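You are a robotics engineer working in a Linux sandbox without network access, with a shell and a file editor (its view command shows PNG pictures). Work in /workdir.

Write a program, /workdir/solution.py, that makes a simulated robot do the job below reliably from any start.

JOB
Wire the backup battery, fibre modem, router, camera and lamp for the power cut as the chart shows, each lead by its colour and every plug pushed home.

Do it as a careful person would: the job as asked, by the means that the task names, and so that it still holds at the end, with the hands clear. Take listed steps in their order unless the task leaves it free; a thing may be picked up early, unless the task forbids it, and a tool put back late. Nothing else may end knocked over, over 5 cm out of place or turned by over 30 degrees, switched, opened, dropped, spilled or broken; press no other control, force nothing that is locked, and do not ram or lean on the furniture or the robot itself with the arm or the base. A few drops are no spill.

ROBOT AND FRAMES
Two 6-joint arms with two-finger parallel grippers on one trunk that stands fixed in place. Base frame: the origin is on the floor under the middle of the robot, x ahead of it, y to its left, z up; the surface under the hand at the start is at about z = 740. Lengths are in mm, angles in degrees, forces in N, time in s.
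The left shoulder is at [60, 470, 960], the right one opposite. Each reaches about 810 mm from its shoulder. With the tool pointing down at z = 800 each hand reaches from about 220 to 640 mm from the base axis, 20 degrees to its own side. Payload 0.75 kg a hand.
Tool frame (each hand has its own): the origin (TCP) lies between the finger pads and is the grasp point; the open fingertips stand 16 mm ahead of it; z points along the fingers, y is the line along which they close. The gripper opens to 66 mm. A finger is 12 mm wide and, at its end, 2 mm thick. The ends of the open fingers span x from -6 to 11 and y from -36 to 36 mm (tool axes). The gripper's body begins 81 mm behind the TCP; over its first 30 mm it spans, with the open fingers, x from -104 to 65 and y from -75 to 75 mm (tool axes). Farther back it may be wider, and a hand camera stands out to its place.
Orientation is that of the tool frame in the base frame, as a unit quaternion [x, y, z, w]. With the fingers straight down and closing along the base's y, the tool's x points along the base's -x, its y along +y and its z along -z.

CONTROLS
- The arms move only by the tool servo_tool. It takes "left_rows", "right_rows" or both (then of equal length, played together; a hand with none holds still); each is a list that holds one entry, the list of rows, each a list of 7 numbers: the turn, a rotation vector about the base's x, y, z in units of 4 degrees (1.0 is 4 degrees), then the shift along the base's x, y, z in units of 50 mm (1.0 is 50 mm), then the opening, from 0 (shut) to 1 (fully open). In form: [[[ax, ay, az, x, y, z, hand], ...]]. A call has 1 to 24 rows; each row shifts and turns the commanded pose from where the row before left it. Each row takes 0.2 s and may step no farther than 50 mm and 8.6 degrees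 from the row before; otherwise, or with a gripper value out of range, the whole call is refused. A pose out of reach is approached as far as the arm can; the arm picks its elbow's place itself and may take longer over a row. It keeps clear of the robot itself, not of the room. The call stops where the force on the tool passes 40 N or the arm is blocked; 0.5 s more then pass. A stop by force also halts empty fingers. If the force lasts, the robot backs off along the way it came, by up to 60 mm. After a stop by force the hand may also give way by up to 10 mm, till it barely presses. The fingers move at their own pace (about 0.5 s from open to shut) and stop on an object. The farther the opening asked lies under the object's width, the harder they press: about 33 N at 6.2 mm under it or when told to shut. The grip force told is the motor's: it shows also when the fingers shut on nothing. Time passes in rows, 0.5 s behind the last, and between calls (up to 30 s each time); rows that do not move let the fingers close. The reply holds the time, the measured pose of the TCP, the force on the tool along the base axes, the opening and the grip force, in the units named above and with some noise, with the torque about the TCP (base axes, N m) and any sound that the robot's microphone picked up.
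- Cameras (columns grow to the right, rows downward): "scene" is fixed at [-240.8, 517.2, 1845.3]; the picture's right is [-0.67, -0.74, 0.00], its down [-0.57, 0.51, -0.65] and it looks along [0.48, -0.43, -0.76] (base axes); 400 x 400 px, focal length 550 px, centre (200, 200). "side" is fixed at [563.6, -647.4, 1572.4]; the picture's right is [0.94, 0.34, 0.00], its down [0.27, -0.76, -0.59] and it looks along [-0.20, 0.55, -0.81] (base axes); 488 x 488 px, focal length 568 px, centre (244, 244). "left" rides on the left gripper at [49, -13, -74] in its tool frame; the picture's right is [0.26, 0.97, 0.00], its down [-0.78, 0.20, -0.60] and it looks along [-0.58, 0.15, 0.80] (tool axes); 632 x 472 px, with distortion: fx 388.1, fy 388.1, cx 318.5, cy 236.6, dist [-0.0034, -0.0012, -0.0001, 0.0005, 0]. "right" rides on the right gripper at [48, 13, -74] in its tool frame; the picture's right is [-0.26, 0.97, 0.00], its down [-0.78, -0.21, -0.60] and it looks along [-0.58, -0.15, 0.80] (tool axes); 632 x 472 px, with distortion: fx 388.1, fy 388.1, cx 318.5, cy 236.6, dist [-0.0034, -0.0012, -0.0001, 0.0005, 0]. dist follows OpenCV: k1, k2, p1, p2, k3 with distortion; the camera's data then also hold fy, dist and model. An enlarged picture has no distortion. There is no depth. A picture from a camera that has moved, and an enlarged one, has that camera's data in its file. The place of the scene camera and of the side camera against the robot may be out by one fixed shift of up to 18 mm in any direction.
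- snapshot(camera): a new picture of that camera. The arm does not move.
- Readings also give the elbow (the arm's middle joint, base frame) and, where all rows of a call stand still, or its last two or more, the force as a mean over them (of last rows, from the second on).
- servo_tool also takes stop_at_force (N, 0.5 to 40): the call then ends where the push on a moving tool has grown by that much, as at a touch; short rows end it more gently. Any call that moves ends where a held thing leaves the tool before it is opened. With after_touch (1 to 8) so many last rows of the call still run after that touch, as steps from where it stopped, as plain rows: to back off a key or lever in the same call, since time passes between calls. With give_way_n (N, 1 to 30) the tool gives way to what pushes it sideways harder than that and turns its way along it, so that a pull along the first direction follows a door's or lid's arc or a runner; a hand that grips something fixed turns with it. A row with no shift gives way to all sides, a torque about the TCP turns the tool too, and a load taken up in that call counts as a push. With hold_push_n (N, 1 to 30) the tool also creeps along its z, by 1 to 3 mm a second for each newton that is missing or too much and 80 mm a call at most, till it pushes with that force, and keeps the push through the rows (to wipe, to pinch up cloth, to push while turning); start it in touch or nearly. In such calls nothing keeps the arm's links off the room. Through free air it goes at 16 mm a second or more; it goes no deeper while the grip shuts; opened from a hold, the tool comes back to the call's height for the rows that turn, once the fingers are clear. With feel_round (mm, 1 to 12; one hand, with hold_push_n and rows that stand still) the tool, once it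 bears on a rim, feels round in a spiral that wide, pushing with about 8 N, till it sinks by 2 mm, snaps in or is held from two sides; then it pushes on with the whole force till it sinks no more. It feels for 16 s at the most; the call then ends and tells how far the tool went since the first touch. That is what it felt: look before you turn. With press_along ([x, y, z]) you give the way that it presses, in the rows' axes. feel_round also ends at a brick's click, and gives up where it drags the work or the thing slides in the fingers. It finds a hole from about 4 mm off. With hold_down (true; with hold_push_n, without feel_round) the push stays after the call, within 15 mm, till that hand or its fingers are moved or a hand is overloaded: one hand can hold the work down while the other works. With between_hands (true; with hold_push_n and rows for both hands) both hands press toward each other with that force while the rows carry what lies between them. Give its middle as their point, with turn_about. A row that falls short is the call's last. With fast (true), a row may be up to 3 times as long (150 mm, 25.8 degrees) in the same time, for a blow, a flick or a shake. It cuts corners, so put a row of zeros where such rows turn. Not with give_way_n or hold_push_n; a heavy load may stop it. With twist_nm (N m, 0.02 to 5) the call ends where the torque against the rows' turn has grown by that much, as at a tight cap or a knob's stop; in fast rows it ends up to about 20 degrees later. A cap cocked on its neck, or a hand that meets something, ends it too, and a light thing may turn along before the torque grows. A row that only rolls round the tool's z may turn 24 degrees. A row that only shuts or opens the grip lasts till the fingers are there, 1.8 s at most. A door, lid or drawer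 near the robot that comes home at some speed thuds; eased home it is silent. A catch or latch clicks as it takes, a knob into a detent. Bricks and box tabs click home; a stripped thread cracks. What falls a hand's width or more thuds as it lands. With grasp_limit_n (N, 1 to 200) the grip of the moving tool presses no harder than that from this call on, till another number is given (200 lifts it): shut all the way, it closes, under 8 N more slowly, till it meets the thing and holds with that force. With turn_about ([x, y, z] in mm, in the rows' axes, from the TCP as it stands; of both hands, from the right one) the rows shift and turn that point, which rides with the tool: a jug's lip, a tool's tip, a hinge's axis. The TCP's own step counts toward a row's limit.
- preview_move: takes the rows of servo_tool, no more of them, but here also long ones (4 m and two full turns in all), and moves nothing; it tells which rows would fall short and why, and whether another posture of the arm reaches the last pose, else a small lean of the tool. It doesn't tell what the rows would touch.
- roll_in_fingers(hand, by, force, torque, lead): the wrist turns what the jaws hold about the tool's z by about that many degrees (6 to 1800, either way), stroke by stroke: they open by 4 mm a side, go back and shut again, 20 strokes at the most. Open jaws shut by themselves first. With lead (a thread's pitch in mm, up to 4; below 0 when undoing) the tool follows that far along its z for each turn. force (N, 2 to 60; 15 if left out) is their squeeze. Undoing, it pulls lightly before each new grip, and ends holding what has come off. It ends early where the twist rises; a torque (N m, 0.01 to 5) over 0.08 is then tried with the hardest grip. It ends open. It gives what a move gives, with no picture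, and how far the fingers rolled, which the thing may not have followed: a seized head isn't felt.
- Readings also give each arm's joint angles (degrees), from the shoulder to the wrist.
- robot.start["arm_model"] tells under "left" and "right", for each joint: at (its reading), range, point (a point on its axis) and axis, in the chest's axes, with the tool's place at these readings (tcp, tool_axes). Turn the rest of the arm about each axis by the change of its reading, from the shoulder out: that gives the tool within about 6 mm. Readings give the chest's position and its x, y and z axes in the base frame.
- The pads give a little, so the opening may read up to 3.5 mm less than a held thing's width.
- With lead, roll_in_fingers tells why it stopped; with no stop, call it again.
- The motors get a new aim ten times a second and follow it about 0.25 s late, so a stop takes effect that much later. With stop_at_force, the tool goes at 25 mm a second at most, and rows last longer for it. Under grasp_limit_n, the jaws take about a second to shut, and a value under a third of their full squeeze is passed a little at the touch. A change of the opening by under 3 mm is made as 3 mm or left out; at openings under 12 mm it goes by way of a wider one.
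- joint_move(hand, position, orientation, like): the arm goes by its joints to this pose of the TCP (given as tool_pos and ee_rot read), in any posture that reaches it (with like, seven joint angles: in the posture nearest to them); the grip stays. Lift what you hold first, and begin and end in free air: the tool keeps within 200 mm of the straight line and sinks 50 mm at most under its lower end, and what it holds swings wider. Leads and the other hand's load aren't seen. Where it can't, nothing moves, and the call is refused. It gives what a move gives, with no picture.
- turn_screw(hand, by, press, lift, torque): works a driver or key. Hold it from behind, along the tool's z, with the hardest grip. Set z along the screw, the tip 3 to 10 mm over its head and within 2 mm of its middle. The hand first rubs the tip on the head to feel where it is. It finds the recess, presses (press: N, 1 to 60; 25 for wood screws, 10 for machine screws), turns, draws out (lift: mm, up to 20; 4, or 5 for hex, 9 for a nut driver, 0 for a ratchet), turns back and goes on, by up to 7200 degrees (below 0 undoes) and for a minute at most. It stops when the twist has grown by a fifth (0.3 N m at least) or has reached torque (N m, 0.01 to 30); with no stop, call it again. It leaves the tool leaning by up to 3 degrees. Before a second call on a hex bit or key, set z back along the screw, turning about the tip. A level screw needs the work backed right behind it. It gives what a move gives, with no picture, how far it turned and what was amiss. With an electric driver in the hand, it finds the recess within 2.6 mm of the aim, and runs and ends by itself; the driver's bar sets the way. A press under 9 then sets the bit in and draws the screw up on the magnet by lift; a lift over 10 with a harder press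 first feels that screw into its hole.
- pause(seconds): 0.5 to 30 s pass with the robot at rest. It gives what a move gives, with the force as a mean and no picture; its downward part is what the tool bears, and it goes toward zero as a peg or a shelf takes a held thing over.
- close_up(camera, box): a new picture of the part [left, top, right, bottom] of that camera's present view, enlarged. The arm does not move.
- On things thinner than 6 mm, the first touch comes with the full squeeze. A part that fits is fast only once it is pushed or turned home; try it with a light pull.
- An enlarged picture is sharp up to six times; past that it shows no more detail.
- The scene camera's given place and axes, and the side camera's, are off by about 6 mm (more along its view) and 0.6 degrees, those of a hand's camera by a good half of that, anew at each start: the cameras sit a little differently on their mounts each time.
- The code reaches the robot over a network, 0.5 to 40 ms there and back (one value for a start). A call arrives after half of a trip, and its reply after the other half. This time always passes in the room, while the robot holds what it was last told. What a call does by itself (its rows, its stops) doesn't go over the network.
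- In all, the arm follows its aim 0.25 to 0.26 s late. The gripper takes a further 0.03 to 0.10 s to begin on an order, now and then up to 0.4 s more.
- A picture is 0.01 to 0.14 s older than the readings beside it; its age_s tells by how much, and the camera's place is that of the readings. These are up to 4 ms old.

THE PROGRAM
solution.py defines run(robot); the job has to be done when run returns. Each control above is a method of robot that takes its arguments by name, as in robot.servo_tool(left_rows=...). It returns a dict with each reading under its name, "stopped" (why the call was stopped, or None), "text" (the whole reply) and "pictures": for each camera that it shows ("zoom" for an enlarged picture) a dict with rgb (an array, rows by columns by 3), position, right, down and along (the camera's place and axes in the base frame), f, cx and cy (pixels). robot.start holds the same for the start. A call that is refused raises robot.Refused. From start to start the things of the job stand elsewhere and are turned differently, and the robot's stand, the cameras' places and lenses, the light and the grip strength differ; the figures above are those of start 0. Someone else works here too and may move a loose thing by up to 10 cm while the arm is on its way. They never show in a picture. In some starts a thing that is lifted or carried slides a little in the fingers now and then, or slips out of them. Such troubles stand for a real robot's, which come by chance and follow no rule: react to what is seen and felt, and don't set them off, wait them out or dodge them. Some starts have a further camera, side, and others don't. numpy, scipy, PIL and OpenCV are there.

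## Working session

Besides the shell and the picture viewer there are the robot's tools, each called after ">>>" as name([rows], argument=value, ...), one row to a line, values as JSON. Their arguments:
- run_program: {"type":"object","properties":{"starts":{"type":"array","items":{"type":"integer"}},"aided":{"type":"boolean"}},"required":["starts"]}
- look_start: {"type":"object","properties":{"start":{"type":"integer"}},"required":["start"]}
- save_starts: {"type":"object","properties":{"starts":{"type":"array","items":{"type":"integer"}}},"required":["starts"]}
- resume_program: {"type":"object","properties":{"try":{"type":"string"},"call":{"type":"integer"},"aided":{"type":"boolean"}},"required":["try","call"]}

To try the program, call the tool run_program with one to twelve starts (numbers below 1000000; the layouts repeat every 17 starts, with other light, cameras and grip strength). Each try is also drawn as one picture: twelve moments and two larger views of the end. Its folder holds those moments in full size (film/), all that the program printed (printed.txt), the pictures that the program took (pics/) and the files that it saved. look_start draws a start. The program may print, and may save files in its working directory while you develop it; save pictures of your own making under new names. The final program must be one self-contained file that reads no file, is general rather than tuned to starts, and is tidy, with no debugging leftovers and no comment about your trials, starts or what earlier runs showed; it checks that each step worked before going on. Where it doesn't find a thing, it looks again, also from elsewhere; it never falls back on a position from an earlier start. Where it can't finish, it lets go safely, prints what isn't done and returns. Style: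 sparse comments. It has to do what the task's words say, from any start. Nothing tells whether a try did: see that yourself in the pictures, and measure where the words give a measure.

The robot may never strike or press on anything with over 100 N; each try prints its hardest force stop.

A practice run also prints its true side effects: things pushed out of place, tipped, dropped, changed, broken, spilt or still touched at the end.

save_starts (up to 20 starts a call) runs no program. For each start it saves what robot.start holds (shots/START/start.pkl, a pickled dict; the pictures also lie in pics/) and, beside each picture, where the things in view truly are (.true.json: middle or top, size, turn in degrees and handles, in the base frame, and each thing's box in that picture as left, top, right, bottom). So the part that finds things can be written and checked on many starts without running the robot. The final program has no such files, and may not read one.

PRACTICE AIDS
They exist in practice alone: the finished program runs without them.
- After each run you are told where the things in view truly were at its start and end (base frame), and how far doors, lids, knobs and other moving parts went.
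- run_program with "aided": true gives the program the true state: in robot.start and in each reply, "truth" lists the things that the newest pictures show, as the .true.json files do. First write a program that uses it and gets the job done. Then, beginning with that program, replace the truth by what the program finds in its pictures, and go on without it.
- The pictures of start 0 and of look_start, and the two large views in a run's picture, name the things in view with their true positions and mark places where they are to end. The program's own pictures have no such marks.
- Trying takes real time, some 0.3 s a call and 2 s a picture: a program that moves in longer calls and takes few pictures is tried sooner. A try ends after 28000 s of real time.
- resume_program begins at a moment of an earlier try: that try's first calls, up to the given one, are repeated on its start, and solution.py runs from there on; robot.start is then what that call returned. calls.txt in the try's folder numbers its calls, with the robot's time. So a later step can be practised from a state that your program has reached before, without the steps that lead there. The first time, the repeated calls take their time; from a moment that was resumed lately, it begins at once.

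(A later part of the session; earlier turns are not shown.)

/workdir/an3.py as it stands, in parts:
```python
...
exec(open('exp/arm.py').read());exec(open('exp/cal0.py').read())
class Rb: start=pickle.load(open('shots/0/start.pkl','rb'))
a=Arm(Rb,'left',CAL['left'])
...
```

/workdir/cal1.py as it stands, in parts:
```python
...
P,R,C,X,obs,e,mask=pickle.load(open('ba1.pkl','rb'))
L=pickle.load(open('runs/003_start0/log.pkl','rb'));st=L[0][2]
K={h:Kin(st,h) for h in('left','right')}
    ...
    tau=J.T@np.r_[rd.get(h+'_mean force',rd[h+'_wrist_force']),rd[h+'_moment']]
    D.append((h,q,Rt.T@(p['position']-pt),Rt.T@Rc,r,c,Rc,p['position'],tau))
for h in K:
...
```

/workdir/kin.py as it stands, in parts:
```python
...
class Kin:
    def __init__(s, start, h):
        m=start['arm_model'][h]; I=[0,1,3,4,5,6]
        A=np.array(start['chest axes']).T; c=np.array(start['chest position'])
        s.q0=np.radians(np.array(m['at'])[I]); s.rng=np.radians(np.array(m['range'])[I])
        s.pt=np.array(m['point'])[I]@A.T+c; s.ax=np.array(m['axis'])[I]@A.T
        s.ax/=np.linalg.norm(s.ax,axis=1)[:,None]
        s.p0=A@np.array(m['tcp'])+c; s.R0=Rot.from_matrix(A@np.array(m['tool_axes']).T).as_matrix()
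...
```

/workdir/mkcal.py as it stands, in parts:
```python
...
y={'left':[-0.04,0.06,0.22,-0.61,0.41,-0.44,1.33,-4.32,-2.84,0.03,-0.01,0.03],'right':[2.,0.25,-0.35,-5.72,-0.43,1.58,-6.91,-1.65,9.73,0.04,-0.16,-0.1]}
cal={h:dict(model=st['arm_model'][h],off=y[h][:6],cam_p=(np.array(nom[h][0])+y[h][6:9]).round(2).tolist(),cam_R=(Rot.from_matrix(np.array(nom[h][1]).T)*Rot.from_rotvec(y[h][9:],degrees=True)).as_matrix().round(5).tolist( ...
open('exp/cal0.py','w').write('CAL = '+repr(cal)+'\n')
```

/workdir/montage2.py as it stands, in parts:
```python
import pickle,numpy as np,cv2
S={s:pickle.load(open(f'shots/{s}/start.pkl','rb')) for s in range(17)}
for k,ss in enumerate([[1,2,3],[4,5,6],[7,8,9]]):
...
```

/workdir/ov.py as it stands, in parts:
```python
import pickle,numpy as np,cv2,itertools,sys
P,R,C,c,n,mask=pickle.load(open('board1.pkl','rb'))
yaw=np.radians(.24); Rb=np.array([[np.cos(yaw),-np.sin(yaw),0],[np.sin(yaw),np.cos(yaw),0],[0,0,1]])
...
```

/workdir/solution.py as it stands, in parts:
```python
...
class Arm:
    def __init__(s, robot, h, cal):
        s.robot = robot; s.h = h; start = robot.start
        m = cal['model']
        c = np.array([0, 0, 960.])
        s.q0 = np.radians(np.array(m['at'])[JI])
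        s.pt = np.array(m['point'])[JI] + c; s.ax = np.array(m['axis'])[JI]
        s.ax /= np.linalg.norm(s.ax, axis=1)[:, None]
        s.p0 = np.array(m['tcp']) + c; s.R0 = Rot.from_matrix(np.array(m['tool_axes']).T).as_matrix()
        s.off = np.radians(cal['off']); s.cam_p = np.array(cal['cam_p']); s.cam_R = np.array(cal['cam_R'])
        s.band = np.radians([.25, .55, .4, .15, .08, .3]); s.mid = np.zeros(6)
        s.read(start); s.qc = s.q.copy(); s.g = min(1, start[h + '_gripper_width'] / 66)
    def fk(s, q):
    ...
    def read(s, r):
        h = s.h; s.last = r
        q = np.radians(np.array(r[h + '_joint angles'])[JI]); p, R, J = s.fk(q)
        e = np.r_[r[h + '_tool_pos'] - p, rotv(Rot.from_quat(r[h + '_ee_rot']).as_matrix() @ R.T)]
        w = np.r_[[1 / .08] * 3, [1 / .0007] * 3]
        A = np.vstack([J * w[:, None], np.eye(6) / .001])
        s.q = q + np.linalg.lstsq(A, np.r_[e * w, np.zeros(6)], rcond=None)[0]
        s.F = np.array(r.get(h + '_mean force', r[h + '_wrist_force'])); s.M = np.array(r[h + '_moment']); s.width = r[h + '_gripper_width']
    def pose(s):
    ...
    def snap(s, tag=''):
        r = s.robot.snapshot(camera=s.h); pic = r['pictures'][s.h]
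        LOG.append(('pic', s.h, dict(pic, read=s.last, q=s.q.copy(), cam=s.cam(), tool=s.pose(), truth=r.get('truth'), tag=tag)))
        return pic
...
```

View /workdir/v/a.png

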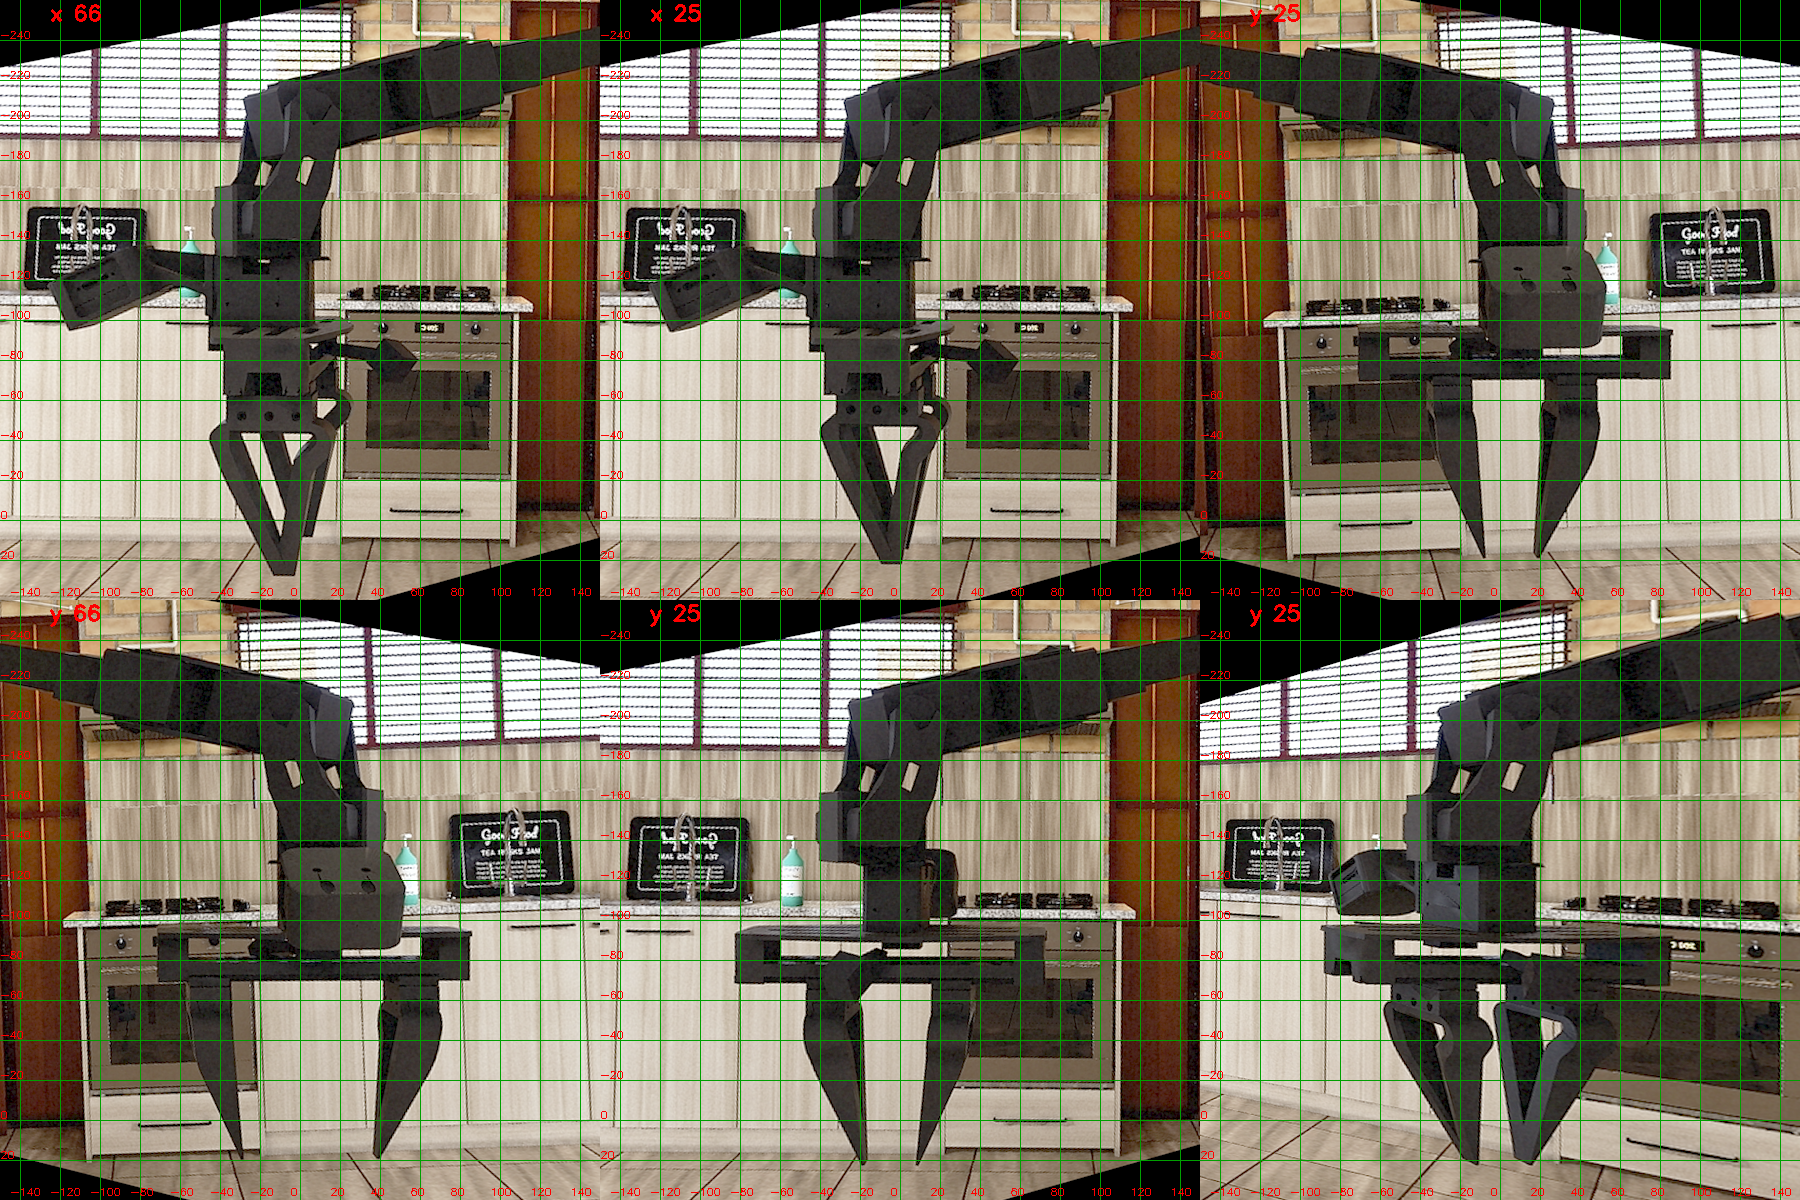

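```bash
mkdir -p /workdir/src && cd /workdir/src && cat > a_base.py <<'E'
"""Wires the backup battery, fibre modem, router, camera and lamp as the chart shows.

Lengths are in mm. Board frame: the origin is on the table under the middle of the
devices' front faces, x leads into the sockets, y runs left along the board, z is up.
"""
import itertools
from collections import namedtuple

import cv2
import numpy as np
from scipy.optimize import least_squares, minimize
from scipy.spatial.transform import Rotation

UP = np.array([0., 0., 1.])
SOCKET_HEIGHT = 40.

# y of the middle, width, depth, height, and the grey of the case and of its lettering
Device = namedtuple('Device', 'y width depth height shade ink')
DEVICES = {
    'FIBRE': Device(318, 100, 80, 68, .95, 0),
    'ROUTER': Device(158, 155, 100, 68, .12, 1),
    'BACKUP': Device(-42, 195, 105, 91, .55, 1),
    'CAMERA': Device(-217.3, 94, 75, 68, .95, 0),
    'LAMP': Device(-335.5, 70, 70, 68, .75, 0),
}
Socket = namedtuple('Socket', 'device label y kind colour')
SOCKETS = [
    Socket('FIBRE', 'LAN', 23, 'network', 'yellow'),
    Socket('FIBRE', '9V', -23, 'barrel', 'red'),
    Socket('ROUTER', 'WAN', 46, 'network', 'yellow'),
    Socket('ROUTER', '12V', 0, 'barrel', 'black'),
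    Socket('ROUTER', 'LAN', -46, 'network', 'blue'),
    Socket('BACKUP', '9V', 69, 'barrel', 'red'),
    Socket('BACKUP', '12V', 23, 'barrel', 'black'),
    Socket('BACKUP', 'USB A', -23, 'usb-a', 'white'),
    Socket('BACKUP', 'USB B', -69, 'usb-a', 'green'),
    Socket('CAMERA', 'LAN', 23, 'network', 'blue'),
    Socket('CAMERA', '5V', -23, 'usb-c', 'white'),
    Socket('LAMP', '5V', 0, 'usb-c', 'green'),
]
# body and metal tip as length, width, height; the socket's mouth as width, height
Kind = namedtuple('Kind', 'body tip mouth round')
KINDS = {
    'network': Kind((23, 14, 12), (14, 11.7, 8), (12.6, 9), False),
    'barrel': Kind((24, 12, 12), (10, 5.5, 5.5), (6.5, 6.5), True),
    'usb-a': Kind((23, 17, 10), (10, 12, 4.5), (13, 5.5), False),
    'usb-c': Kind((21, 13, 9), (7, 8.3, 2.6), (9.4, 3.6), False),
}
LEAD_LENGTHS = {'yellow': 326, 'red': 457, 'black': 367, 'blue': 496, 'white': 361, 'green': 413}


class Trouble(Exception):
    """A step did not work."""


def turn(vector):
    return Rotation.from_rotvec(vector).as_matrix()


def turn_between(start, end):
    return Rotation.from_matrix(end @ start.T).as_rotvec()


def turn_about(axis, angle):
    x, y, z = axis
    cross = np.array([[0, -z, y], [z, 0, -x], [-y, x, 0]])
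    return np.eye(3) + np.sin(angle) * cross + (1 - np.cos(angle)) * cross @ cross


def angle_about(axis, a, b):
    return np.arctan2(np.linalg.det([axis, a, b]), a @ b - (axis @ a) * (axis @ b))


def heading(yaw, pitch=0., roll=0.):
    """Axes whose x points toward yaw, raised by pitch, and rolled about the level line (degrees)."""
    yaw, pitch, roll = np.radians([yaw, pitch, roll])
    return turn_about(UP, yaw) @ turn_about((1, 0, 0), roll) @ turn_about((0, 1, 0), -pitch)


def hand_axes(yaw, pitch, roll=0.):
    """Fingers down, then raised toward yaw by pitch; the camera looks toward yaw."""
    return heading(yaw, pitch, roll) * [-1, 1, -1]


def unit(vector):
    return np.asarray(vector) / np.linalg.norm(vector)


class Pose:
    def __init__(self, p, R):
        self.p, self.R = np.asarray(p, float), R

    def __matmul__(self, other):
        return Pose(self(other.p), self.R @ other.R)

    def __call__(self, points):
        return np.asarray(points) @ self.R.T + self.p

    def local(self, points):
        return (np.asarray(points) - self.p) @ self.R

    def inverse(self):
        return Pose(-self.p @ self.R, self.R.T)

    def shifted(self, step):
        return Pose(self.p + step, self.R)

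    def varied(self, change):
        """Shifted along and turned about its own axes (mm, degrees)."""
        return self @ Pose(change[:3], turn(np.radians(change[3:])))

    def toward(self, other, share):
        return Pose(self.p + share * (other.p - self.p), turn(share * turn_between(self.R, other.R)) @ self.R)

    @property
    def yaw(self):
        return np.degrees(np.arctan2(self.R[1, 0], self.R[0, 0]))
E
cat > b_arm.py <<'E'


JOINTS = [0, 1, 3, 4, 5, 6]
FRICTION = np.radians([.25, .55, .4, .15, .08, .3])
STIFFNESS = np.array([64., 280, 260, 45, 120, 10])
FULL_OPENING = 66.


class Arm:
    """One arm, commanded in joint space so that offsets, sag and friction can be made up for."""

    def __init__(self, robot, side):
        self.robot, self.side = robot, side
        self.sign = 1 if side == 'left' else -1
        start = robot.start
        model, chest = start['arm_model'][side], np.array(start['chest position'])
        self.zero = np.radians(model['at'])[JOINTS]
        self.limits = np.radians(model['range'])[JOINTS]
        self.points = np.array(model['point'])[JOINTS] + chest
        self.axes = np.array([unit(model['axis'][j]) for j in JOINTS])
        self.tool_zero = Pose(model['tcp'] + chest, Rotation.from_matrix(np.array(model['tool_axes']).T).as_matrix())
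        self.read(start)
        picture = start['pictures'][side]
        lens = Rotation.from_matrix(np.array([picture[k] for k in ('right', 'down', 'along')]).T).as_matrix()
        self.rated_mount = self.chain(self.q)[0].inverse() @ Pose(picture['position'], lens)
        self.set_errors(np.zeros(12))
        self.command, self.sag, self.opening = self.q.copy(), np.zeros(6), self.width
        self.finger_mask = np.zeros(picture['rgb'].shape[:2], bool)
        self.lens = View(self, picture).lens

    def set_errors(self, errors):
        """Six joint offsets (degrees), then the camera's shift and turn on its mount."""
        self.errors = errors
        self.offset = np.radians(errors[:6])
        self.mount = self.rated_mount.varied(errors[6:])

    def chain(self, q):
        """The tool's pose and Jacobian."""
        R, t, axes, points = np.eye(3), np.zeros(3), [], []
        for axis, point, angle in zip(self.axes, self.points, q - self.zero):
            axes.append(R @ axis)
            points.append(R @ point + t)
            R = R @ turn_about(axis, angle)
            t = points[-1] - R @ point
        tool = Pose(t, R) @ self.tool_zero
        return tool, np.vstack([np.cross(axes, tool.p - points).T, np.transpose(axes)])

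    def solve(self, pose, near=None):
        """Joint angles for a pose, or None; the wrist is bent downward unless near is given."""
        a, (shoulder, elbow, wrist) = self.axes, self.points[[1, 2, 4]]
        reach = pose(self.tool_zero.local(wrist)) - shoulder
        upper, fore = shoulder - elbow, wrist - elbow
        cosine = (upper @ upper + fore @ fore - reach @ reach) / (2 * np.linalg.norm(upper) * np.linalg.norm(fore))
        if abs(cosine) > .995:
            return None
        bend = angle_about(a[2], upper, fore)
        t0 = angle_about(a[0], wrist - shoulder, reach)
        t2 = np.sign(bend) * np.arccos(cosine) - bend
        t1 = angle_about(a[1], turn_about(a[2], t2) @ fore - upper, turn_about(a[0], -t0) @ reach)
        rest = (turn_about(a[0], t0) @ turn_about(a[1], t1) @ turn_about(a[2], t2)).T @ pose.R @ self.tool_zero.R.T
        along = a[3] * np.sign(a[3] @ fore)
        fingers = self.tool_zero.R[:, 2]
        tilt = angle_about(a[4], along, fingers)
        answers = []
        for branch in (1,) if near is None else (1, -1):
            t4 = branch * np.sign(tilt) * np.arccos(np.clip(along @ rest @ fingers, -1, 1)) - tilt
            t3 = angle_about(a[3], turn_about(a[4], t4) @ fingers, rest @ fingers)
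            t5 = angle_about(a[5], a[4], (turn_about(a[3], t3) @ turn_about(a[4], t4)).T @ rest @ a[4])
            answers.append((self.zero + [t0, t1, t2, t3, t4, t5] + np.pi) % (2 * np.pi) - np.pi)
        return answers[0] if near is None else min(answers, key=lambda q: np.abs(q - near).sum())

    def polish(self, pose, q):
        for _ in range(3):
            tool, jacobian = self.chain(q)
            weight = np.repeat([1., 200.], 3)
            miss = np.r_[pose.p - tool.p, turn_between(tool.R, pose.R)] * weight
            q = q + np.linalg.lstsq(np.vstack([jacobian * weight[:, None], np.eye(6)]), np.r_[miss, np.zeros(6)])[0]
        return q

    def slack(self, pose):
        """How many degrees a pose keeps from the joints' limits and from a straight elbow or wrist."""
        q = self.solve(pose)
        if q is None:
            return -90.
        q = q - self.offset
        room = np.minimum(q - self.limits[:, 0], self.limits[:, 1] - q)
        return min(np.degrees(room.min()), 146 - np.degrees(q[2]), np.degrees(q[2]) - 24, np.degrees(q[4]) - 6)

    def read(self, reply):
        q = np.radians(reply[self.side + '_joint angles'])[JOINTS]
        tool, jacobian = self.chain(q)
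        told = Rotation.from_quat(reply[self.side + '_ee_rot']).as_matrix()
        weight = np.repeat([1 / .08, 1 / .0007], 3)
        miss = np.r_[reply[self.side + '_tool_pos'] - tool.p, turn_between(tool.R, told)] * weight
        self.q = q + np.linalg.lstsq(np.vstack([jacobian * weight[:, None], np.eye(6) / .001]), np.r_[miss, np.zeros(6)])[0]
        self.force = np.array(reply.get(self.side + '_mean force', reply[self.side + '_wrist_force']))
        self.width = reply[self.side + '_gripper_width']

    def tool(self, q=None):
        return self.chain((self.q if q is None else q) + self.offset)[0]

    def joints_for(self, pose, near):
        q = self.solve(pose, near + self.offset)
        if q is None:
            raise Trouble('a pose is out of reach')
        return self.polish(pose, q) - self.offset

    def send(self, commands, **options):
        """Plays joint commands as rows. Returns the reply; raises Trouble if the arm was held up."""
        for first in range(0, len(commands), 24):
            batch = commands[first:first + 24]
            poses = [self.chain(q)[0] for q in [self.command] + batch]
            rows = [[*np.degrees(turn_between(a.R, b.R)) / 4, *(b.p - a.p) / 50, self.opening / FULL_OPENING]
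                    for a, b in zip(poses, poses[1:])]
            reply = self.robot.servo_tool(**{self.side + '_rows': [np.clip(rows, -3, 3).tolist()]}, **options)
            self.read(reply)
            self.command = batch[-1]
            note(self, reply)  #D
            if reply['stopped'] or np.linalg.norm(self.chain(self.q)[0].p - poses[-1].p) > 60:
                self.command, self.sag = self.q.copy(), np.zeros(6)
                raise Trouble(f'the {self.side} arm was held up: {reply["stopped"]}')
        return reply

    def move(self, *poses, step=30., turn_step=6.5):
        """Straight lines through the poses; each joint is led by its friction the way it turns."""
        path, start = [self.q], self.tool()
        for pose in poses:
            angle = np.degrees(np.linalg.norm(turn_between(start.R, pose.R)))
            count = int(max(1, np.linalg.norm(pose.p - start.p) / step + .99, angle / turn_step + .99))
            path += [self.joints_for(start.toward(pose, k / count), path[-1]) for k in range(1, count + 1)]
            start = pose
        self.follow(path)

    def follow(self, path):
        lead, commands = self.command - self.q - self.sag, []
        for before, q in zip(path, path[1:]):
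            way = np.sign(q - before) * (np.abs(q - before) > FRICTION * .05)
            lead = np.where(way, way * FRICTION, lead)
            commands.append(q + self.sag + lead)
        if len(commands) == 1:
            commands.insert(0, (self.command + commands[0]) / 2)
        self.send(commands + commands[-1:])
        moved = (self.q - path[0]) * np.sign(lead) > np.radians([.05, .05, .05, .15, .15, .2])
        self.sag = np.where(moved | (np.abs(self.q - path[0]) > .02), self.command - self.q - lead, self.sag)

    def settle(self, pose, tolerance, point=(0, 0, 0), weights=(1, 1, 1), tries=6):
        """Nudges until a point on the tool is in its place. Returns what is left of the error."""
        for attempt in range(tries + 1):
            tool = self.tool()
            error = np.linalg.norm((tool(point) - pose(point)) * weights)
            if attempt == tries or (error < tolerance and np.linalg.norm(turn_between(tool.R, pose.R)) < .015):
                return error
            self.move(pose)

    def grip(self, opening):
        self.opening = min(opening, FULL_OPENING)
        self.send([self.command] * 3)

    def look(self):
        return View(self, self.robot.snapshot(camera=self.side)['pictures'][self.side])

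    def zoom(self, points):
        """An enlarged picture that holds the points."""
        size = np.array(self.finger_mask.shape[::-1])
        pixels = project(self.lens, (self.tool() @ self.mount).local(points))
        share = np.clip((np.ptp(pixels, axis=0) / size).max(), 1 / 6, 1)
        corner = np.clip((pixels.min(0) + pixels.max(0) - share * size) / 2, 0, (1 - share) * size)
        box = np.r_[corner, corner + share * size].round(1).tolist()
        return View(self, self.robot.close_up(camera=self.side, box=box)['pictures']['zoom'])

    def aim(self, target, distance, axes, row=0.):
        """The tool pose from which the camera sees the target; row is its angle above the picture's middle."""
        ray = self.mount.R @ unit([0, np.tan(np.radians(row)), 1])
        return Pose(target - axes @ (self.mount.p + ray * distance), axes)


Lens = namedtuple('Lens', 'focal centre dist')


def project(lens, points):
    k1, k2, p1, p2, k3 = lens.dist
    depth = np.maximum(points[..., 2], 1)
    x, y = points[..., 0] / depth, points[..., 1] / depth
    r2 = np.minimum(x * x + y * y, 3)
    gain = 1 + r2 * (k1 + r2 * (k2 + r2 * k3))
    bent = np.stack([x * gain + 2 * p1 * x * y + p2 * (r2 + 2 * x * x), y * gain + 2 * p2 * x * y + p1 * (r2 + 2 * y * y)], -1)
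    return bent * lens.focal + lens.centre


class View:
    """A hand camera's picture with the joint readings that it was taken at."""

    def __init__(self, arm, picture):
        self.arm, self.q, self.rgb = arm, arm.q.copy(), np.ascontiguousarray(picture['rgb'])
        self.lens = Lens(np.array([picture['f'], picture.get('fy', picture['f'])]),
                         np.array([picture['cx'], picture['cy']]) - .5, np.array(picture.get('dist', np.zeros(5))))
        self.grey = cv2.cvtColor(self.rgb, cv2.COLOR_RGB2GRAY).astype(np.float32)
        self.update()

    def update(self):
        self.camera = self.arm.tool(self.q) @ self.arm.mount

    def pixels(self, points):
        return project(self.lens, self.camera.local(points))

    def sample(self, image, points, outside=0):
        where = self.pixels(points).astype(np.float32)
        return cv2.remap(image, where, None, cv2.INTER_LINEAR, borderValue=outside)

    def scale(self, point, direction):
        """Pixels per mm along a direction."""
        return np.linalg.norm(self.pixels(point + direction) - self.pixels(point))
E
cat > c_board.py <<'E'


LABEL_WIDTHS = {'LAN': 32.5, 'WAN': 37, '9V': 19, '12V': 28.5, '5V': 19, 'USB A': 36.5, 'USB B': 36.5}


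def face_grid(face, left, right, top, bottom, scale):
    """Points on an upright plane, as the pixels of a picture seen from the front."""
    y, z = np.meshgrid(np.arange(left, right - 1e-6, -1 / scale), np.arange(top, bottom - 1e-6, -1 / scale))
    return face(np.stack([0 * y, y, z], -1))


def draw_socket(socket, scale, half_width, top, bottom):
    """What a socket and its label look like from the front."""
    device, kind, fine = DEVICES[socket.device], KINDS[socket.kind], 4
    grid = face_grid(Pose(np.zeros(3), np.eye(3)), half_width + 1, -half_width - 1, top + 1, bottom - 1, scale * fine)
    y, z = grid[..., 1], grid[..., 2]
    width, height = kind.mouth
    edge = np.hypot(y, z) - width / 2 if kind.round else np.maximum(abs(y) - width / 2, abs(z) - height / 2)
    image = np.select([edge < 0, edge < .8], [0, .7], device.shade)
    text = np.zeros((120, 500), np.uint8)
    cv2.putText(text, socket.label, (20, 100), cv2.FONT_HERSHEY_SIMPLEX, 3, 1, 13)
    left, upper, columns, rows = cv2.boundingRect(text)
    column = left + columns * (.5 - y / LABEL_WIDTHS[socket.label])
    row = upper + rows * (.5 - (z - 17.5) / (8.8 if 'USB' in socket.label else 11.5))
    image[cv2.remap(text, column.astype(np.float32), row.astype(np.float32), cv2.INTER_NEAREST) > 0] = device.ink
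    border = int(scale * fine)
    return cv2.GaussianBlur(image.astype(np.float32), (0, 0), fine * .4)[border:-border:fine, border:-border:fine]


def best_match(image, template):
    """The best correlation and its (column, row) to a fraction of a pixel."""
    scores = cv2.matchTemplate(image, template, cv2.TM_CCOEFF_NORMED)
    _, best, _, (column, row) = cv2.minMaxLoc(scores)
    if not (0 < column < scores.shape[1] - 1 and 0 < row < scores.shape[0] - 1):
        return 0., np.zeros(2)
    lines = scores[row, column - 1:column + 2], scores[row - 1:row + 2, column]
    return best, np.array([column, row]) + [(a - c) / (2 * min(a + c - 2 * b, -1e-9)) for a, b, c in lines]


def match_socket(view, socket, face, margin):
    """Where a socket that is expected at the origin of face appears on that plane, or None."""
    width, height = KINDS[socket.kind].mouth
    blur = [.7 / max(view.scale(face.p, face.R[:, k]), .01) for k in (1, 2)]
    if max(blur) > 1.6:
        return None
    for box, reach, needed in (((20, 26, -8), margin, .62), ((round(width / 2) + 3, round(height / 2) + 3, -round(height / 2) - 3), 2, .8)):
        half, top, bottom = box
        template = cv2.GaussianBlur(draw_socket(socket, 4, *box), (0, 0), 4 * blur[0], sigmaY=4 * blur[1])
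        image = view.sample(view.grey, face_grid(face, half + reach, -half - reach, top + reach, bottom - reach, 4))
        score, place = best_match(image, template)
        if score < needed:
            return None
        face = face.shifted(face.R @ [0, *(reach - place / 4)])
    return face.p


def search_device(view, name):
    """Tries distances and slants of a device's face. Returns the best score and the face's pose."""
    sockets = [socket for socket in SOCKETS if socket.device == name]
    template = np.hstack([draw_socket(socket, 1, 23, 26, -8)[:, :-1] for socket in sockets])
    template = cv2.GaussianBlur(template, (0, 0), .8)
    best, eye = (0, None), view.camera.p
    for distance, yaw, roll in itertools.product(110 * 1.06 ** np.arange(24), (-9, 0, 9), (-8, -4, 0, 4, 8)):
        face = Pose(eye + [distance, 0, 0], heading(yaw, 0, roll))
        half, top, bottom = round(distance), -round(distance * .15), -round(distance * 1.3)
        score, (column, row) = best_match(view.sample(view.grey, face_grid(face, half, -half, top, bottom, 1)), template)
        if score > best[0]:
            best = score, Pose(face([0, half - column - 23 * len(sockets), top - row - 26]), face.R)
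    return best


class Board:
    """The board's pose, found together with the errors of the arms from many sightings of its sockets."""

    def __init__(self, arms):
        self.arms, self.sightings = arms, []
        self.pose, self.state = None, np.zeros(4 + len(DEVICES))

    def set_state(self, state):
        """x, y, z and yaw of the board, then each device's shift along it."""
        self.state = state
        self.pose = Pose(state[:3], heading(state[3]))

    def mouth(self, socket):
        y = DEVICES[socket.device].y + self.state[4 + list(DEVICES).index(socket.device)] + socket.y
        return Pose(self.pose([0, y, SOCKET_HEIGHT]), self.pose.R)

    def find(self, view):
        """Searches a picture for the router or the backup battery, with no knowledge of where they are."""
        score, face, name = max(((*search_device(view, name), name) for name in ('ROUTER', 'BACKUP')), key=lambda found: found[0])
        print('find', view.arm.side, name, score, face and face.p, face and face.yaw)  #D
        if score < .5:
            return False
        places = {socket: match_socket(view, socket, face.shifted(face.R[:, 1] * socket.y), 6)
                  for socket in SOCKETS if socket.device == name}
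        found = [(view, socket, view.pixels(place)) for socket, place in places.items() if place is not None]
        if len(found) < 3:
            return False
        if self.pose is None:
            self.set_state(np.r_[face([0, -DEVICES[name].y, -SOCKET_HEIGHT]), face.yaw, np.zeros(len(DEVICES))])
        self.sightings += found
        self.adjust()
        return True

    def observe(self, view, margin, sockets=SOCKETS):
        """Adds the sockets that a picture shows near where they are expected. Returns their number."""
        known = {socket for seen, socket, _ in self.sightings if seen is view}
        count = len(known)
        for socket in sockets:
            mouth = self.mouth(socket)
            inside = view.sample(np.ones_like(view.grey), mouth.p[None, None])[0, 0] > .9
            place = match_socket(view, socket, mouth, margin) if inside and socket not in known else None
            if place is not None:
                self.sightings.append((view, socket, view.pixels(place)))
                count += 1
        return count

    def adjust(self):
        views = list({id(view): view for view, _, _ in self.sightings}.values())
        groups = [[(SOCKETS.index(socket), pixel) for seen, socket, pixel in self.sightings if seen is view] for view in views]
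        groups = [(np.array([index for index, _ in group]), np.array([pixel for _, pixel in group])) for group in groups]
        spread = np.r_[np.tile([3.] * 6 + [6.] * 3 + [.4] * 3, len(self.arms)), [1e4] * 4, [1.] * len(DEVICES)]

        def apply(x):
            for k, arm in enumerate(self.arms):
                arm.set_errors(x[12 * k:12 * k + 12])
            self.set_state(x[12 * len(self.arms):])
            for view in views:
                view.update()

        def misses(x):
            apply(x)
            mouths = np.array([self.mouth(socket).p for socket in SOCKETS])
            errors = np.vstack([(view.pixels(mouths[index]) - pixels) * view.arm.lens.focal / view.lens.focal / .5
                                for view, (index, pixels) in zip(views, groups)])
            softened = errors / (1 + (errors ** 2).sum(1, keepdims=True) / 9) ** .25
            return np.r_[softened.ravel(), x / spread]

        fit = least_squares(misses, np.concatenate([arm.errors for arm in self.arms] + [self.state]), method='lm', xtol=1e-5, ftol=1e-5)
        apply(fit.x)
        self.fit = fit  #D
E
cd .. && cat > dbg.py <<'E'
import pickle, time, os, sys
np.set_printoptions(precision=2, suppress=True, linewidth=190)
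LOG = []


def note(arm, reply):
    extra = [l for l in reply['text'].split('\n') if not l.startswith(('left_', 'right_', 'chest', 'clock')) and 'joints allow' not in l]
    if extra or reply['stopped']:
        print('  NOTE', getattr(arm.robot, 'calls', 0), reply['clock'], reply['stopped'], extra)
    LOG.append(('move', getattr(arm.robot, 'calls', 0), arm.side, arm.command.copy(), arm.q.copy(), arm.sag.copy(), arm.force.copy(), arm.width))


class Recorder:
    def __init__(self, robot):
        self.inner, self.start, self.calls, self.record, self.truth = robot, robot.start, 0, [], robot.start.get('truth')
        self.Refused = robot.Refused

    def __getattr__(self, name):
        if name.startswith('__') or name == 'inner':
            raise AttributeError(name)
        def call(**kw):
            self.calls += 1
            reply = getattr(self.inner, name)(**kw)
            light = dict(reply)
            if 'pictures' in light:
                light['pictures'] = {k: {a: b for a, b in v.items() if a != 'rgb'} for k, v in reply['pictures'].items()}
            if reply.get('truth'):
                self.truth = reply['truth']
            self.record.append((self.calls, name, kw, light))
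            return reply
        return call

    def save(self):
        pickle.dump(dict(start=self.start, record=self.record, log=LOG), open('log.pkl', 'wb'))
E
cat > build.py <<'E'
#!/usr/bin/env python3
# build.py final | dev [extra files]
import sys,glob,re
mode=sys.argv[1]
text=''.join(open(f).read() for f in sorted(glob.glob('/workdir/src/*.py')))
if mode=='final':
    text=''.join(l for l in text.splitlines(True) if not l.rstrip().endswith('#D'))
else:
    text+='\n\n'+open('/workdir/dbg.py').read()
    for f in sys.argv[2:]: text+='\n\n'+open(f).read()
open('/workdir/lib.py' if mode=='lib' else '/workdir/solution.py','w').write(text)
E
chmod +x build.py; ./build.py lib; cat > t1.py <<'E'
from lib import *
import lib
class FR:
    def __init__(s,st): s.start=st
for s in range(17):
    st=pickle.load(open(f'shots/{s}/start.pkl','rb')); rb=FR(st)
    arms=[Arm(rb,h) for h in('left','right')]
    if s==0:
        rng=np.random.default_rng(0)
        for a in arms:
            for i in range(5):
                q=a.zero+rng.normal(size=6)*.3; t=time.time(); q2=a.solve(a.chain(q)[0]); print(np.degrees(q2-q),time.time()-t,np.degrees(a.polish(a.chain(q)[0],q2)-q))
    b=Board(arms); t=time.time()
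    for a in arms:
        v=View(a,st['pictures'][a.side]); ok=b.find(v)
        if ok: print(b.observe(v,10))
    print(s,b.state,time.time()-t)
    if s==5:break
E
python3 t1.py
```

```text
[-0. -0.  0. -0.  0.  0.] 0.0005791187286376953 [-0.  0.  0.  0. -0. -0.]
[-0. -0.  0. -0. -0.  0.] 0.0005018711090087891 [ 0. -0.  0. -0. -0.  0.]
[-0.  0.  0.  0. -0. -0.] 0.0006442070007324219 [ 0. -0.  0. -0. -0.  0.]
[-0.   -0.   -0.   -0.    0.01  0.  ] 0.00043487548828125 [ 0.  0. -0.  0.  0.  0.]
[-0. -0.  0. -0. -0.  0.] 0.0005004405975341797 [ 0. -0.  0. -0. -0.  0.]
[-0. -0.  0. -0.  0. -0.] 0.00045013427734375 [ 0.  0. -0.  0.  0. -0.]
[ 0.   -0.01  0.01 -0.01  0.01  0.  ] 0.00042128562927246094 [ 0. -0.  0.  0. -0.  0.]
[-0.   -0.01  0.01 -0.01  0.03 -0.  ] 0.00041866302490234375 [ 0.  0. -0.  0. -0.  0.]
[-0.   -0.    0.   -0.    0.01 -0.  ] 0.00041675567626953125 [ 0. -0. -0.  0.  0. -0.]
[ 0.    0.   -0.    0.01 -0.01 -0.  ] 0.0004241466522216797 [ 0.  0. -0. -0.  0.  0.]
find left ROUTER 0.5096819996833801 [672.06 114.45 704.17] 9.0
find right ROUTER 0.6541122794151306 [642.62 142.81 850.12] 9.0
0 [0. 0. 0. 0. 0. 0. 0. 0. 0.] 26.788407564163208
find left ROUTER 0.5068389177322388 [727.79  69.37 631.23] 0.0
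find right ROUTER 0.48605772852897644 [574.21 -83.58 835.68] 0.0
1 [0. 0. 0. 0. 0. 0. 0. 0. 0.] 29.613689422607422
find left BACKUP 0.581809937953949 [646.62 -49.27 979.18] 0.0
find right ROUTER 1.0 [732.09 196.85 887.93] -9.0
2 [0. 0. 0. 0. 0. 0. 0. 0. 0.] 24.017152547836304
find left ROUTER 0.5418899655342102 [651.45  57.29 768.82] 0.0
find right BACKUP 1.0 [727.43 129.56 946.59] -9.0
3 [0. 0. 0. 0. 0. 0. 0. 0. 0.] 36.47130084037781
find left ROUTER 0.5497406125068665 [642.76 159.75 774.58] -9.0
find right ROUTER 0.53798907995224 [ 585.28 -260.44  939.52] -9.0
4 [0. 0. 0. 0. 0. 0. 0. 0. 0.] 30.86740469932556
find left ROUTER 0.5585001707077026 [612.88 181.59 767.43] 0.0
find right ROUTER 0.5261998176574707 [ 731.72 -178.85  861.84] 9.0
5 [0. 0. 0. 0. 0. 0. 0. 0. 0.] 31.904484272003174
```

```bash
cd /workdir && python3 - <<'E'
import re
s=open('src/c_board.py').read()
old=s[s.index("def search_device"):s.index("class Board")]
new='''def search_devices(view):
    """Tries distances and slants for the router's and the battery's faces. Returns score, name and pose."""
    templates = {name: cv2.GaussianBlur(np.hstack([draw_socket(socket, 1, 23, 26, -8)[:, :-1] for socket in SOCKETS
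                                                   if socket.device == name]), (0, 0), .8) for name in ('ROUTER', 'BACKUP')}
    best, eye = (0, None, None), view.camera.p
    grain = np.random.default_rng(0).normal(0, 2, (121, 601)).astype(np.float32)
    for distance, yaw, roll in itertools.product(130 * 1.06 ** np.arange(20), (-9, 0, 9), (-8, -4, 0, 4, 8)):
        face = Pose([eye[0] + distance, eye[1], NOMINAL_TABLE + SOCKET_HEIGHT], heading(yaw, 0, roll))
        image = view.sample(view.grey, face_grid(face, 300, -300, 70, -50, 1)) + grain
        for name, template in templates.items():
            score, (column, row) = best_match(image, template)
            if score > best[0]:
                best = score, name, Pose(face([0, 300 - column - template.shape[1] / 2, 70 - row - 26]), face.R)
    return best


'''
s=s.replace(old,new)
s=s.replace("""        score, face, name = max(((*search_device(view, name), name) for name in ('ROUTER', 'BACKUP')), key=lambda found: found[0])
""","""        score, name, face = search_devices(view)
""")
open('src/c_board.py','w').write(s)
s=open('src/a_base.py').read()
s=s.replace("SOCKET_HEIGHT = 40.\n","NOMINAL_TABLE = 740.\nSOCKET_HEIGHT = 40.\n")
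open('src/a_base.py','w').write(s)
E
./build.py lib; cat > t1.py <<'E'
from lib import *
import lib
class FR:
    def __init__(s,st): s.start=st
st=pickle.load(open('shots/0/start.pkl','rb')); rb=FR(st)
L=pickle.load(open('runs/003_start0/log.pkl','rb'))
print(type(L),len(L),[type(x) for x in L[0]], L[0][0], list(L[-1][2]))
P,R,C,c,n,mask=pickle.load(open('board1.pkl','rb'))
print(list(P[0][1]))
arms={h:Arm(rb,h) for h in('left','right')}
b=Board(list(arms.values()))
V=[]
for h,p in P[:50]:
    arms[h].read(p['read']); V.append(View(arms[h],p))
for i in (10,42):
    t=time.time(); print(b.find(V[i]),time.time()-t,b.state)
for k,i in enumerate([10,42,8,39,5,37,11,44]+list(range(50))):
    t=time.time(); n=b.observe(V[i],16 if k<8 else 6); t1=time.time()
    if k<8 or k%10==0 or k==57:
        b.adjust(); print(i,n,len(b.sightings),'rms',np.sqrt(np.mean(b.fit.fun[:-33]**2))*.5,b.state,t1-t,time.time()-t1)
for a in arms.values(): print(a.errors,a.mount.p)
pickle.dump((b.state,[a.errors for a in arms.values()]),open('cal_s0.pkl','wb'))
for s in SOCKETS:
    E=np.array([np.r_[b.mouth(s).local(v.camera.p+ (lambda d:d*(-b.mouth(s).local(v.camera.p)[0]/(d@b.pose.R[:,0])))(v.camera.R@np.r_[(px-v.lens.centre)/v.lens.focal,1]))] for v,so,px in b.sightings if so==s]); print(s,len(E),E.mean(0),E.std(0))
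print(np.array([np.r_[V[i].camera.p-C[i],np.degrees(turn_between(R[i],V[i].camera.R))] for i in range(0,50,4)]))
E
python3 t1.py
```

```text
<class 'list'> 347 [<class 'str'>, <class 'NoneType'>, <class 'dict'>] start ['stopped', 'text', 'clock', 'left_tool_pos', 'left_ee_rot', 'left_wrist_force', 'left_mean force', 'left_moment', 'left_gripper_width', 'left_grasp_force', 'left_joint angles', 'left_elbow', 'right_tool_pos', 'right_ee_rot', 'right_wrist_force', 'right_mean force', 'right_moment', 'right_gripper_width', 'right_grasp_force', 'right_joint angles', 'right_elbow', "right joints allow a turn about the tool's z of", 'chest position', 'chest axes', 'truth', 'pictures', 'cmd', 'rows']
['position', 'right', 'down', 'along', 'f', 'cx', 'cy', 'fy', 'dist', 'model', 'age_s', 'rgb', 'read', 'truth']
find left ROUTER 0.7344819903373718 [494.77 114.93 779.  ] 0.0
True 3.1642184257507324 [492.63 -38.49 735.26   0.94   0.    -0.     0.     0.     0.  ]
find right BACKUP 0.6122217178344727 [ 472.72 -104.53  762.53] 0.0
True 2.328895330429077 [472.38 -54.25 731.4   -1.99   0.     0.01  -0.01   0.     0.  ]
10 3 7 rms 0.02158112594303907 [472.38 -54.25 731.4   -1.99   0.     0.01  -0.01   0.     0.  ] 0.0907437801361084 0.030147075653076172
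42 6 9 rms 0.03565754908137993 [472.37 -55.08 730.91  -1.76   0.     0.01  -0.17   0.15   0.  ] 0.1287369728088379 0.07113122940063477
8 2 11 rms 0.035016914668683216 [470.5  -53.61 729.15  -1.68   0.06  -0.04  -0.17   0.15   0.  ] 0.12509751319885254 0.0957481861114502
39 2 13 rms 0.06221770113418487 [493.21 -40.59 747.59   0.34   0.14  -0.12  -0.14   0.12   0.  ] 0.18162107467651367 0.2162303924560547
5 2 15 rms 0.05641119386577274 [492.91 -40.78 744.48   0.13   0.06  -0.03  -0.12   0.1    0.  ] 0.12882566452026367 0.14348292350769043
37 0 15 rms 0.05641119386577274 [492.91 -40.78 744.48   0.13   0.06  -0.03  -0.12   0.1    0.  ] 0.1782069206237793 0.05815386772155762
11 4 19 rms 0.0710854846516717 [488.81 -38.68 740.3    0.57  -0.01   0.01  -0.06   0.06   0.  ] 0.16779208183288574 0.20459508895874023
44 0 19 rms 0.0710854846516717 [488.81 -38.68 740.3    0.57  -0.01   0.01  -0.06   0.06   0.  ] 0.21665740013122559 0.07013106346130371
2 2 24 rms 0.08588393383846048 [489.15 -39.99 737.81   0.35  -0.03   0.02  -0.03   0.04   0.  ] 0.110595703125 0.23504209518432617
12 3 39 rms 0.1337756963647996 [489.07 -40.24 737.31   0.34  -0.07   0.06  -0.03   0.04   0.  ] 0.14476943016052246 0.3013789653778076
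22 0 64 rms 0.198952014509074 [489.28 -40.06 737.86   0.33  -0.07  -0.01   0.01   0.07   0.  ] 0.028049230575561523 0.5951931476593018
32 0 65 rms 0.1962114329305172 [486.78 -42.17 737.82   0.05  -0.05   0.01   0.03   0.15  -0.14] 0.13458037376403809 1.097891092300415
42 6 65 rms 0.1962114329305172 [486.78 -42.17 737.82   0.05  -0.05   0.01   0.03   0.15  -0.14] 0.05191326141357422 0.2523660659790039
49 0 65 rms 0.1962114329305172 [486.78 -42.17 737.82   0.05  -0.05   0.01   0.03   0.15  -0.14] 0.22408032417297363 0.251018762588501
[ 0.13  0.09  0.31 -0.53  0.35 -0.55 -1.04 -0.84 -3.01  0.2  -0.12 -0.07] [ 50.11 -15.31 -76.62]
[ 1.99  0.73 -0.72 -5.71 -0.    1.84  1.46 -2.49  8.11 -0.03  0.14  0.14] [ 45.44  13.47 -65.79]
Socket(device='FIBRE', label='LAN', y=23, kind='network', colour='yellow') 11 [ 0.    0.03 -0.07] [0.   0.08 0.14]
Socket(device='FIBRE', label='9V', y=-23, kind='barrel', colour='red') 13 [ 0.    0.03 -0.03] [0.   0.1  0.14]
Socket(device='ROUTER', label='WAN', y=46, kind='network', colour='yellow') 10 [-0.   -0.    0.06] [0.   0.11 0.15]
Socket(device='ROUTER', label='12V', y=0, kind='barrel', colour='black') 8 [-0.   -0.03  0.1 ] [0.   0.1  0.14]
Socket(device='ROUTER', label='LAN', y=-46, kind='network', colour='blue') 7 [-0.    0.14  0.03] [0.   0.2  0.24]
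Socket(device='BACKUP', label='9V', y=69, kind='barrel', colour='red') 5 [ 0.   -0.   -0.11] [0.   0.1  0.15]
Socket(device='BACKUP', label='12V', y=23, kind='barrel', colour='black') 3 [ 0.    0.03 -0.09] [0.   0.04 0.07]
Socket(device='BACKUP', label='USB A', y=-23, kind='usb-a', colour='white') 3 [0.   0.02 0.03] [0.   0.04 0.03]
Socket(device='BACKUP', label='USB B', y=-69, kind='usb-a', colour='green') 2 [-0.   -0.    0.01] [0.   0.01 0.02]
Socket(device='CAMERA', label='LAN', y=23, kind='network', colour='blue') 1 [0.   0.47 0.15] [0. 0. 0.]
Socket(device='CAMERA', label='5V', y=-23, kind='usb-c', colour='white') 1 [0.   0.73 0.25] [0. 0. 0.]
Socket(device='LAMP', label='5V', y=0, kind='usb-c', colour='green') 1 [-0.   -0.   -0.01] [0. 0. 0.]
[[ -1.07   2.84  -1.9   -0.07   0.21  -0.34]
 [ -1.85   2.4   -1.81  -0.08   0.23  -0.3 ]
 [ -1.79   2.61  -1.96  -0.14   0.16  -0.29]
 [ -2.57   2.79  -1.76  -0.04   0.15  -0.36]
 [ -2.68   2.66  -1.47  -0.24   0.18  -0.35]
 [ -3.03   2.65  -1.68  -0.09   0.18  -0.32]
 [ -3.11   0.83  -1.57   0.37   0.49  -0.2 ]
 [-10.17   2.37   8.19   3.01   2.66  -4.35]
 [-11.37  -4.84   4.28   2.32   3.13  -4.3 ]
 [ -9.93  -4.86   0.68   1.3    3.97  -4.65]
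 [ -5.96  -8.17   6.21   1.6    3.27  -4.36]
 [ -6.89  -1.16   3.88   1.07   5.39  -2.65]
 [ -4.24  -1.35   2.59   0.71   5.59  -1.92]]
```

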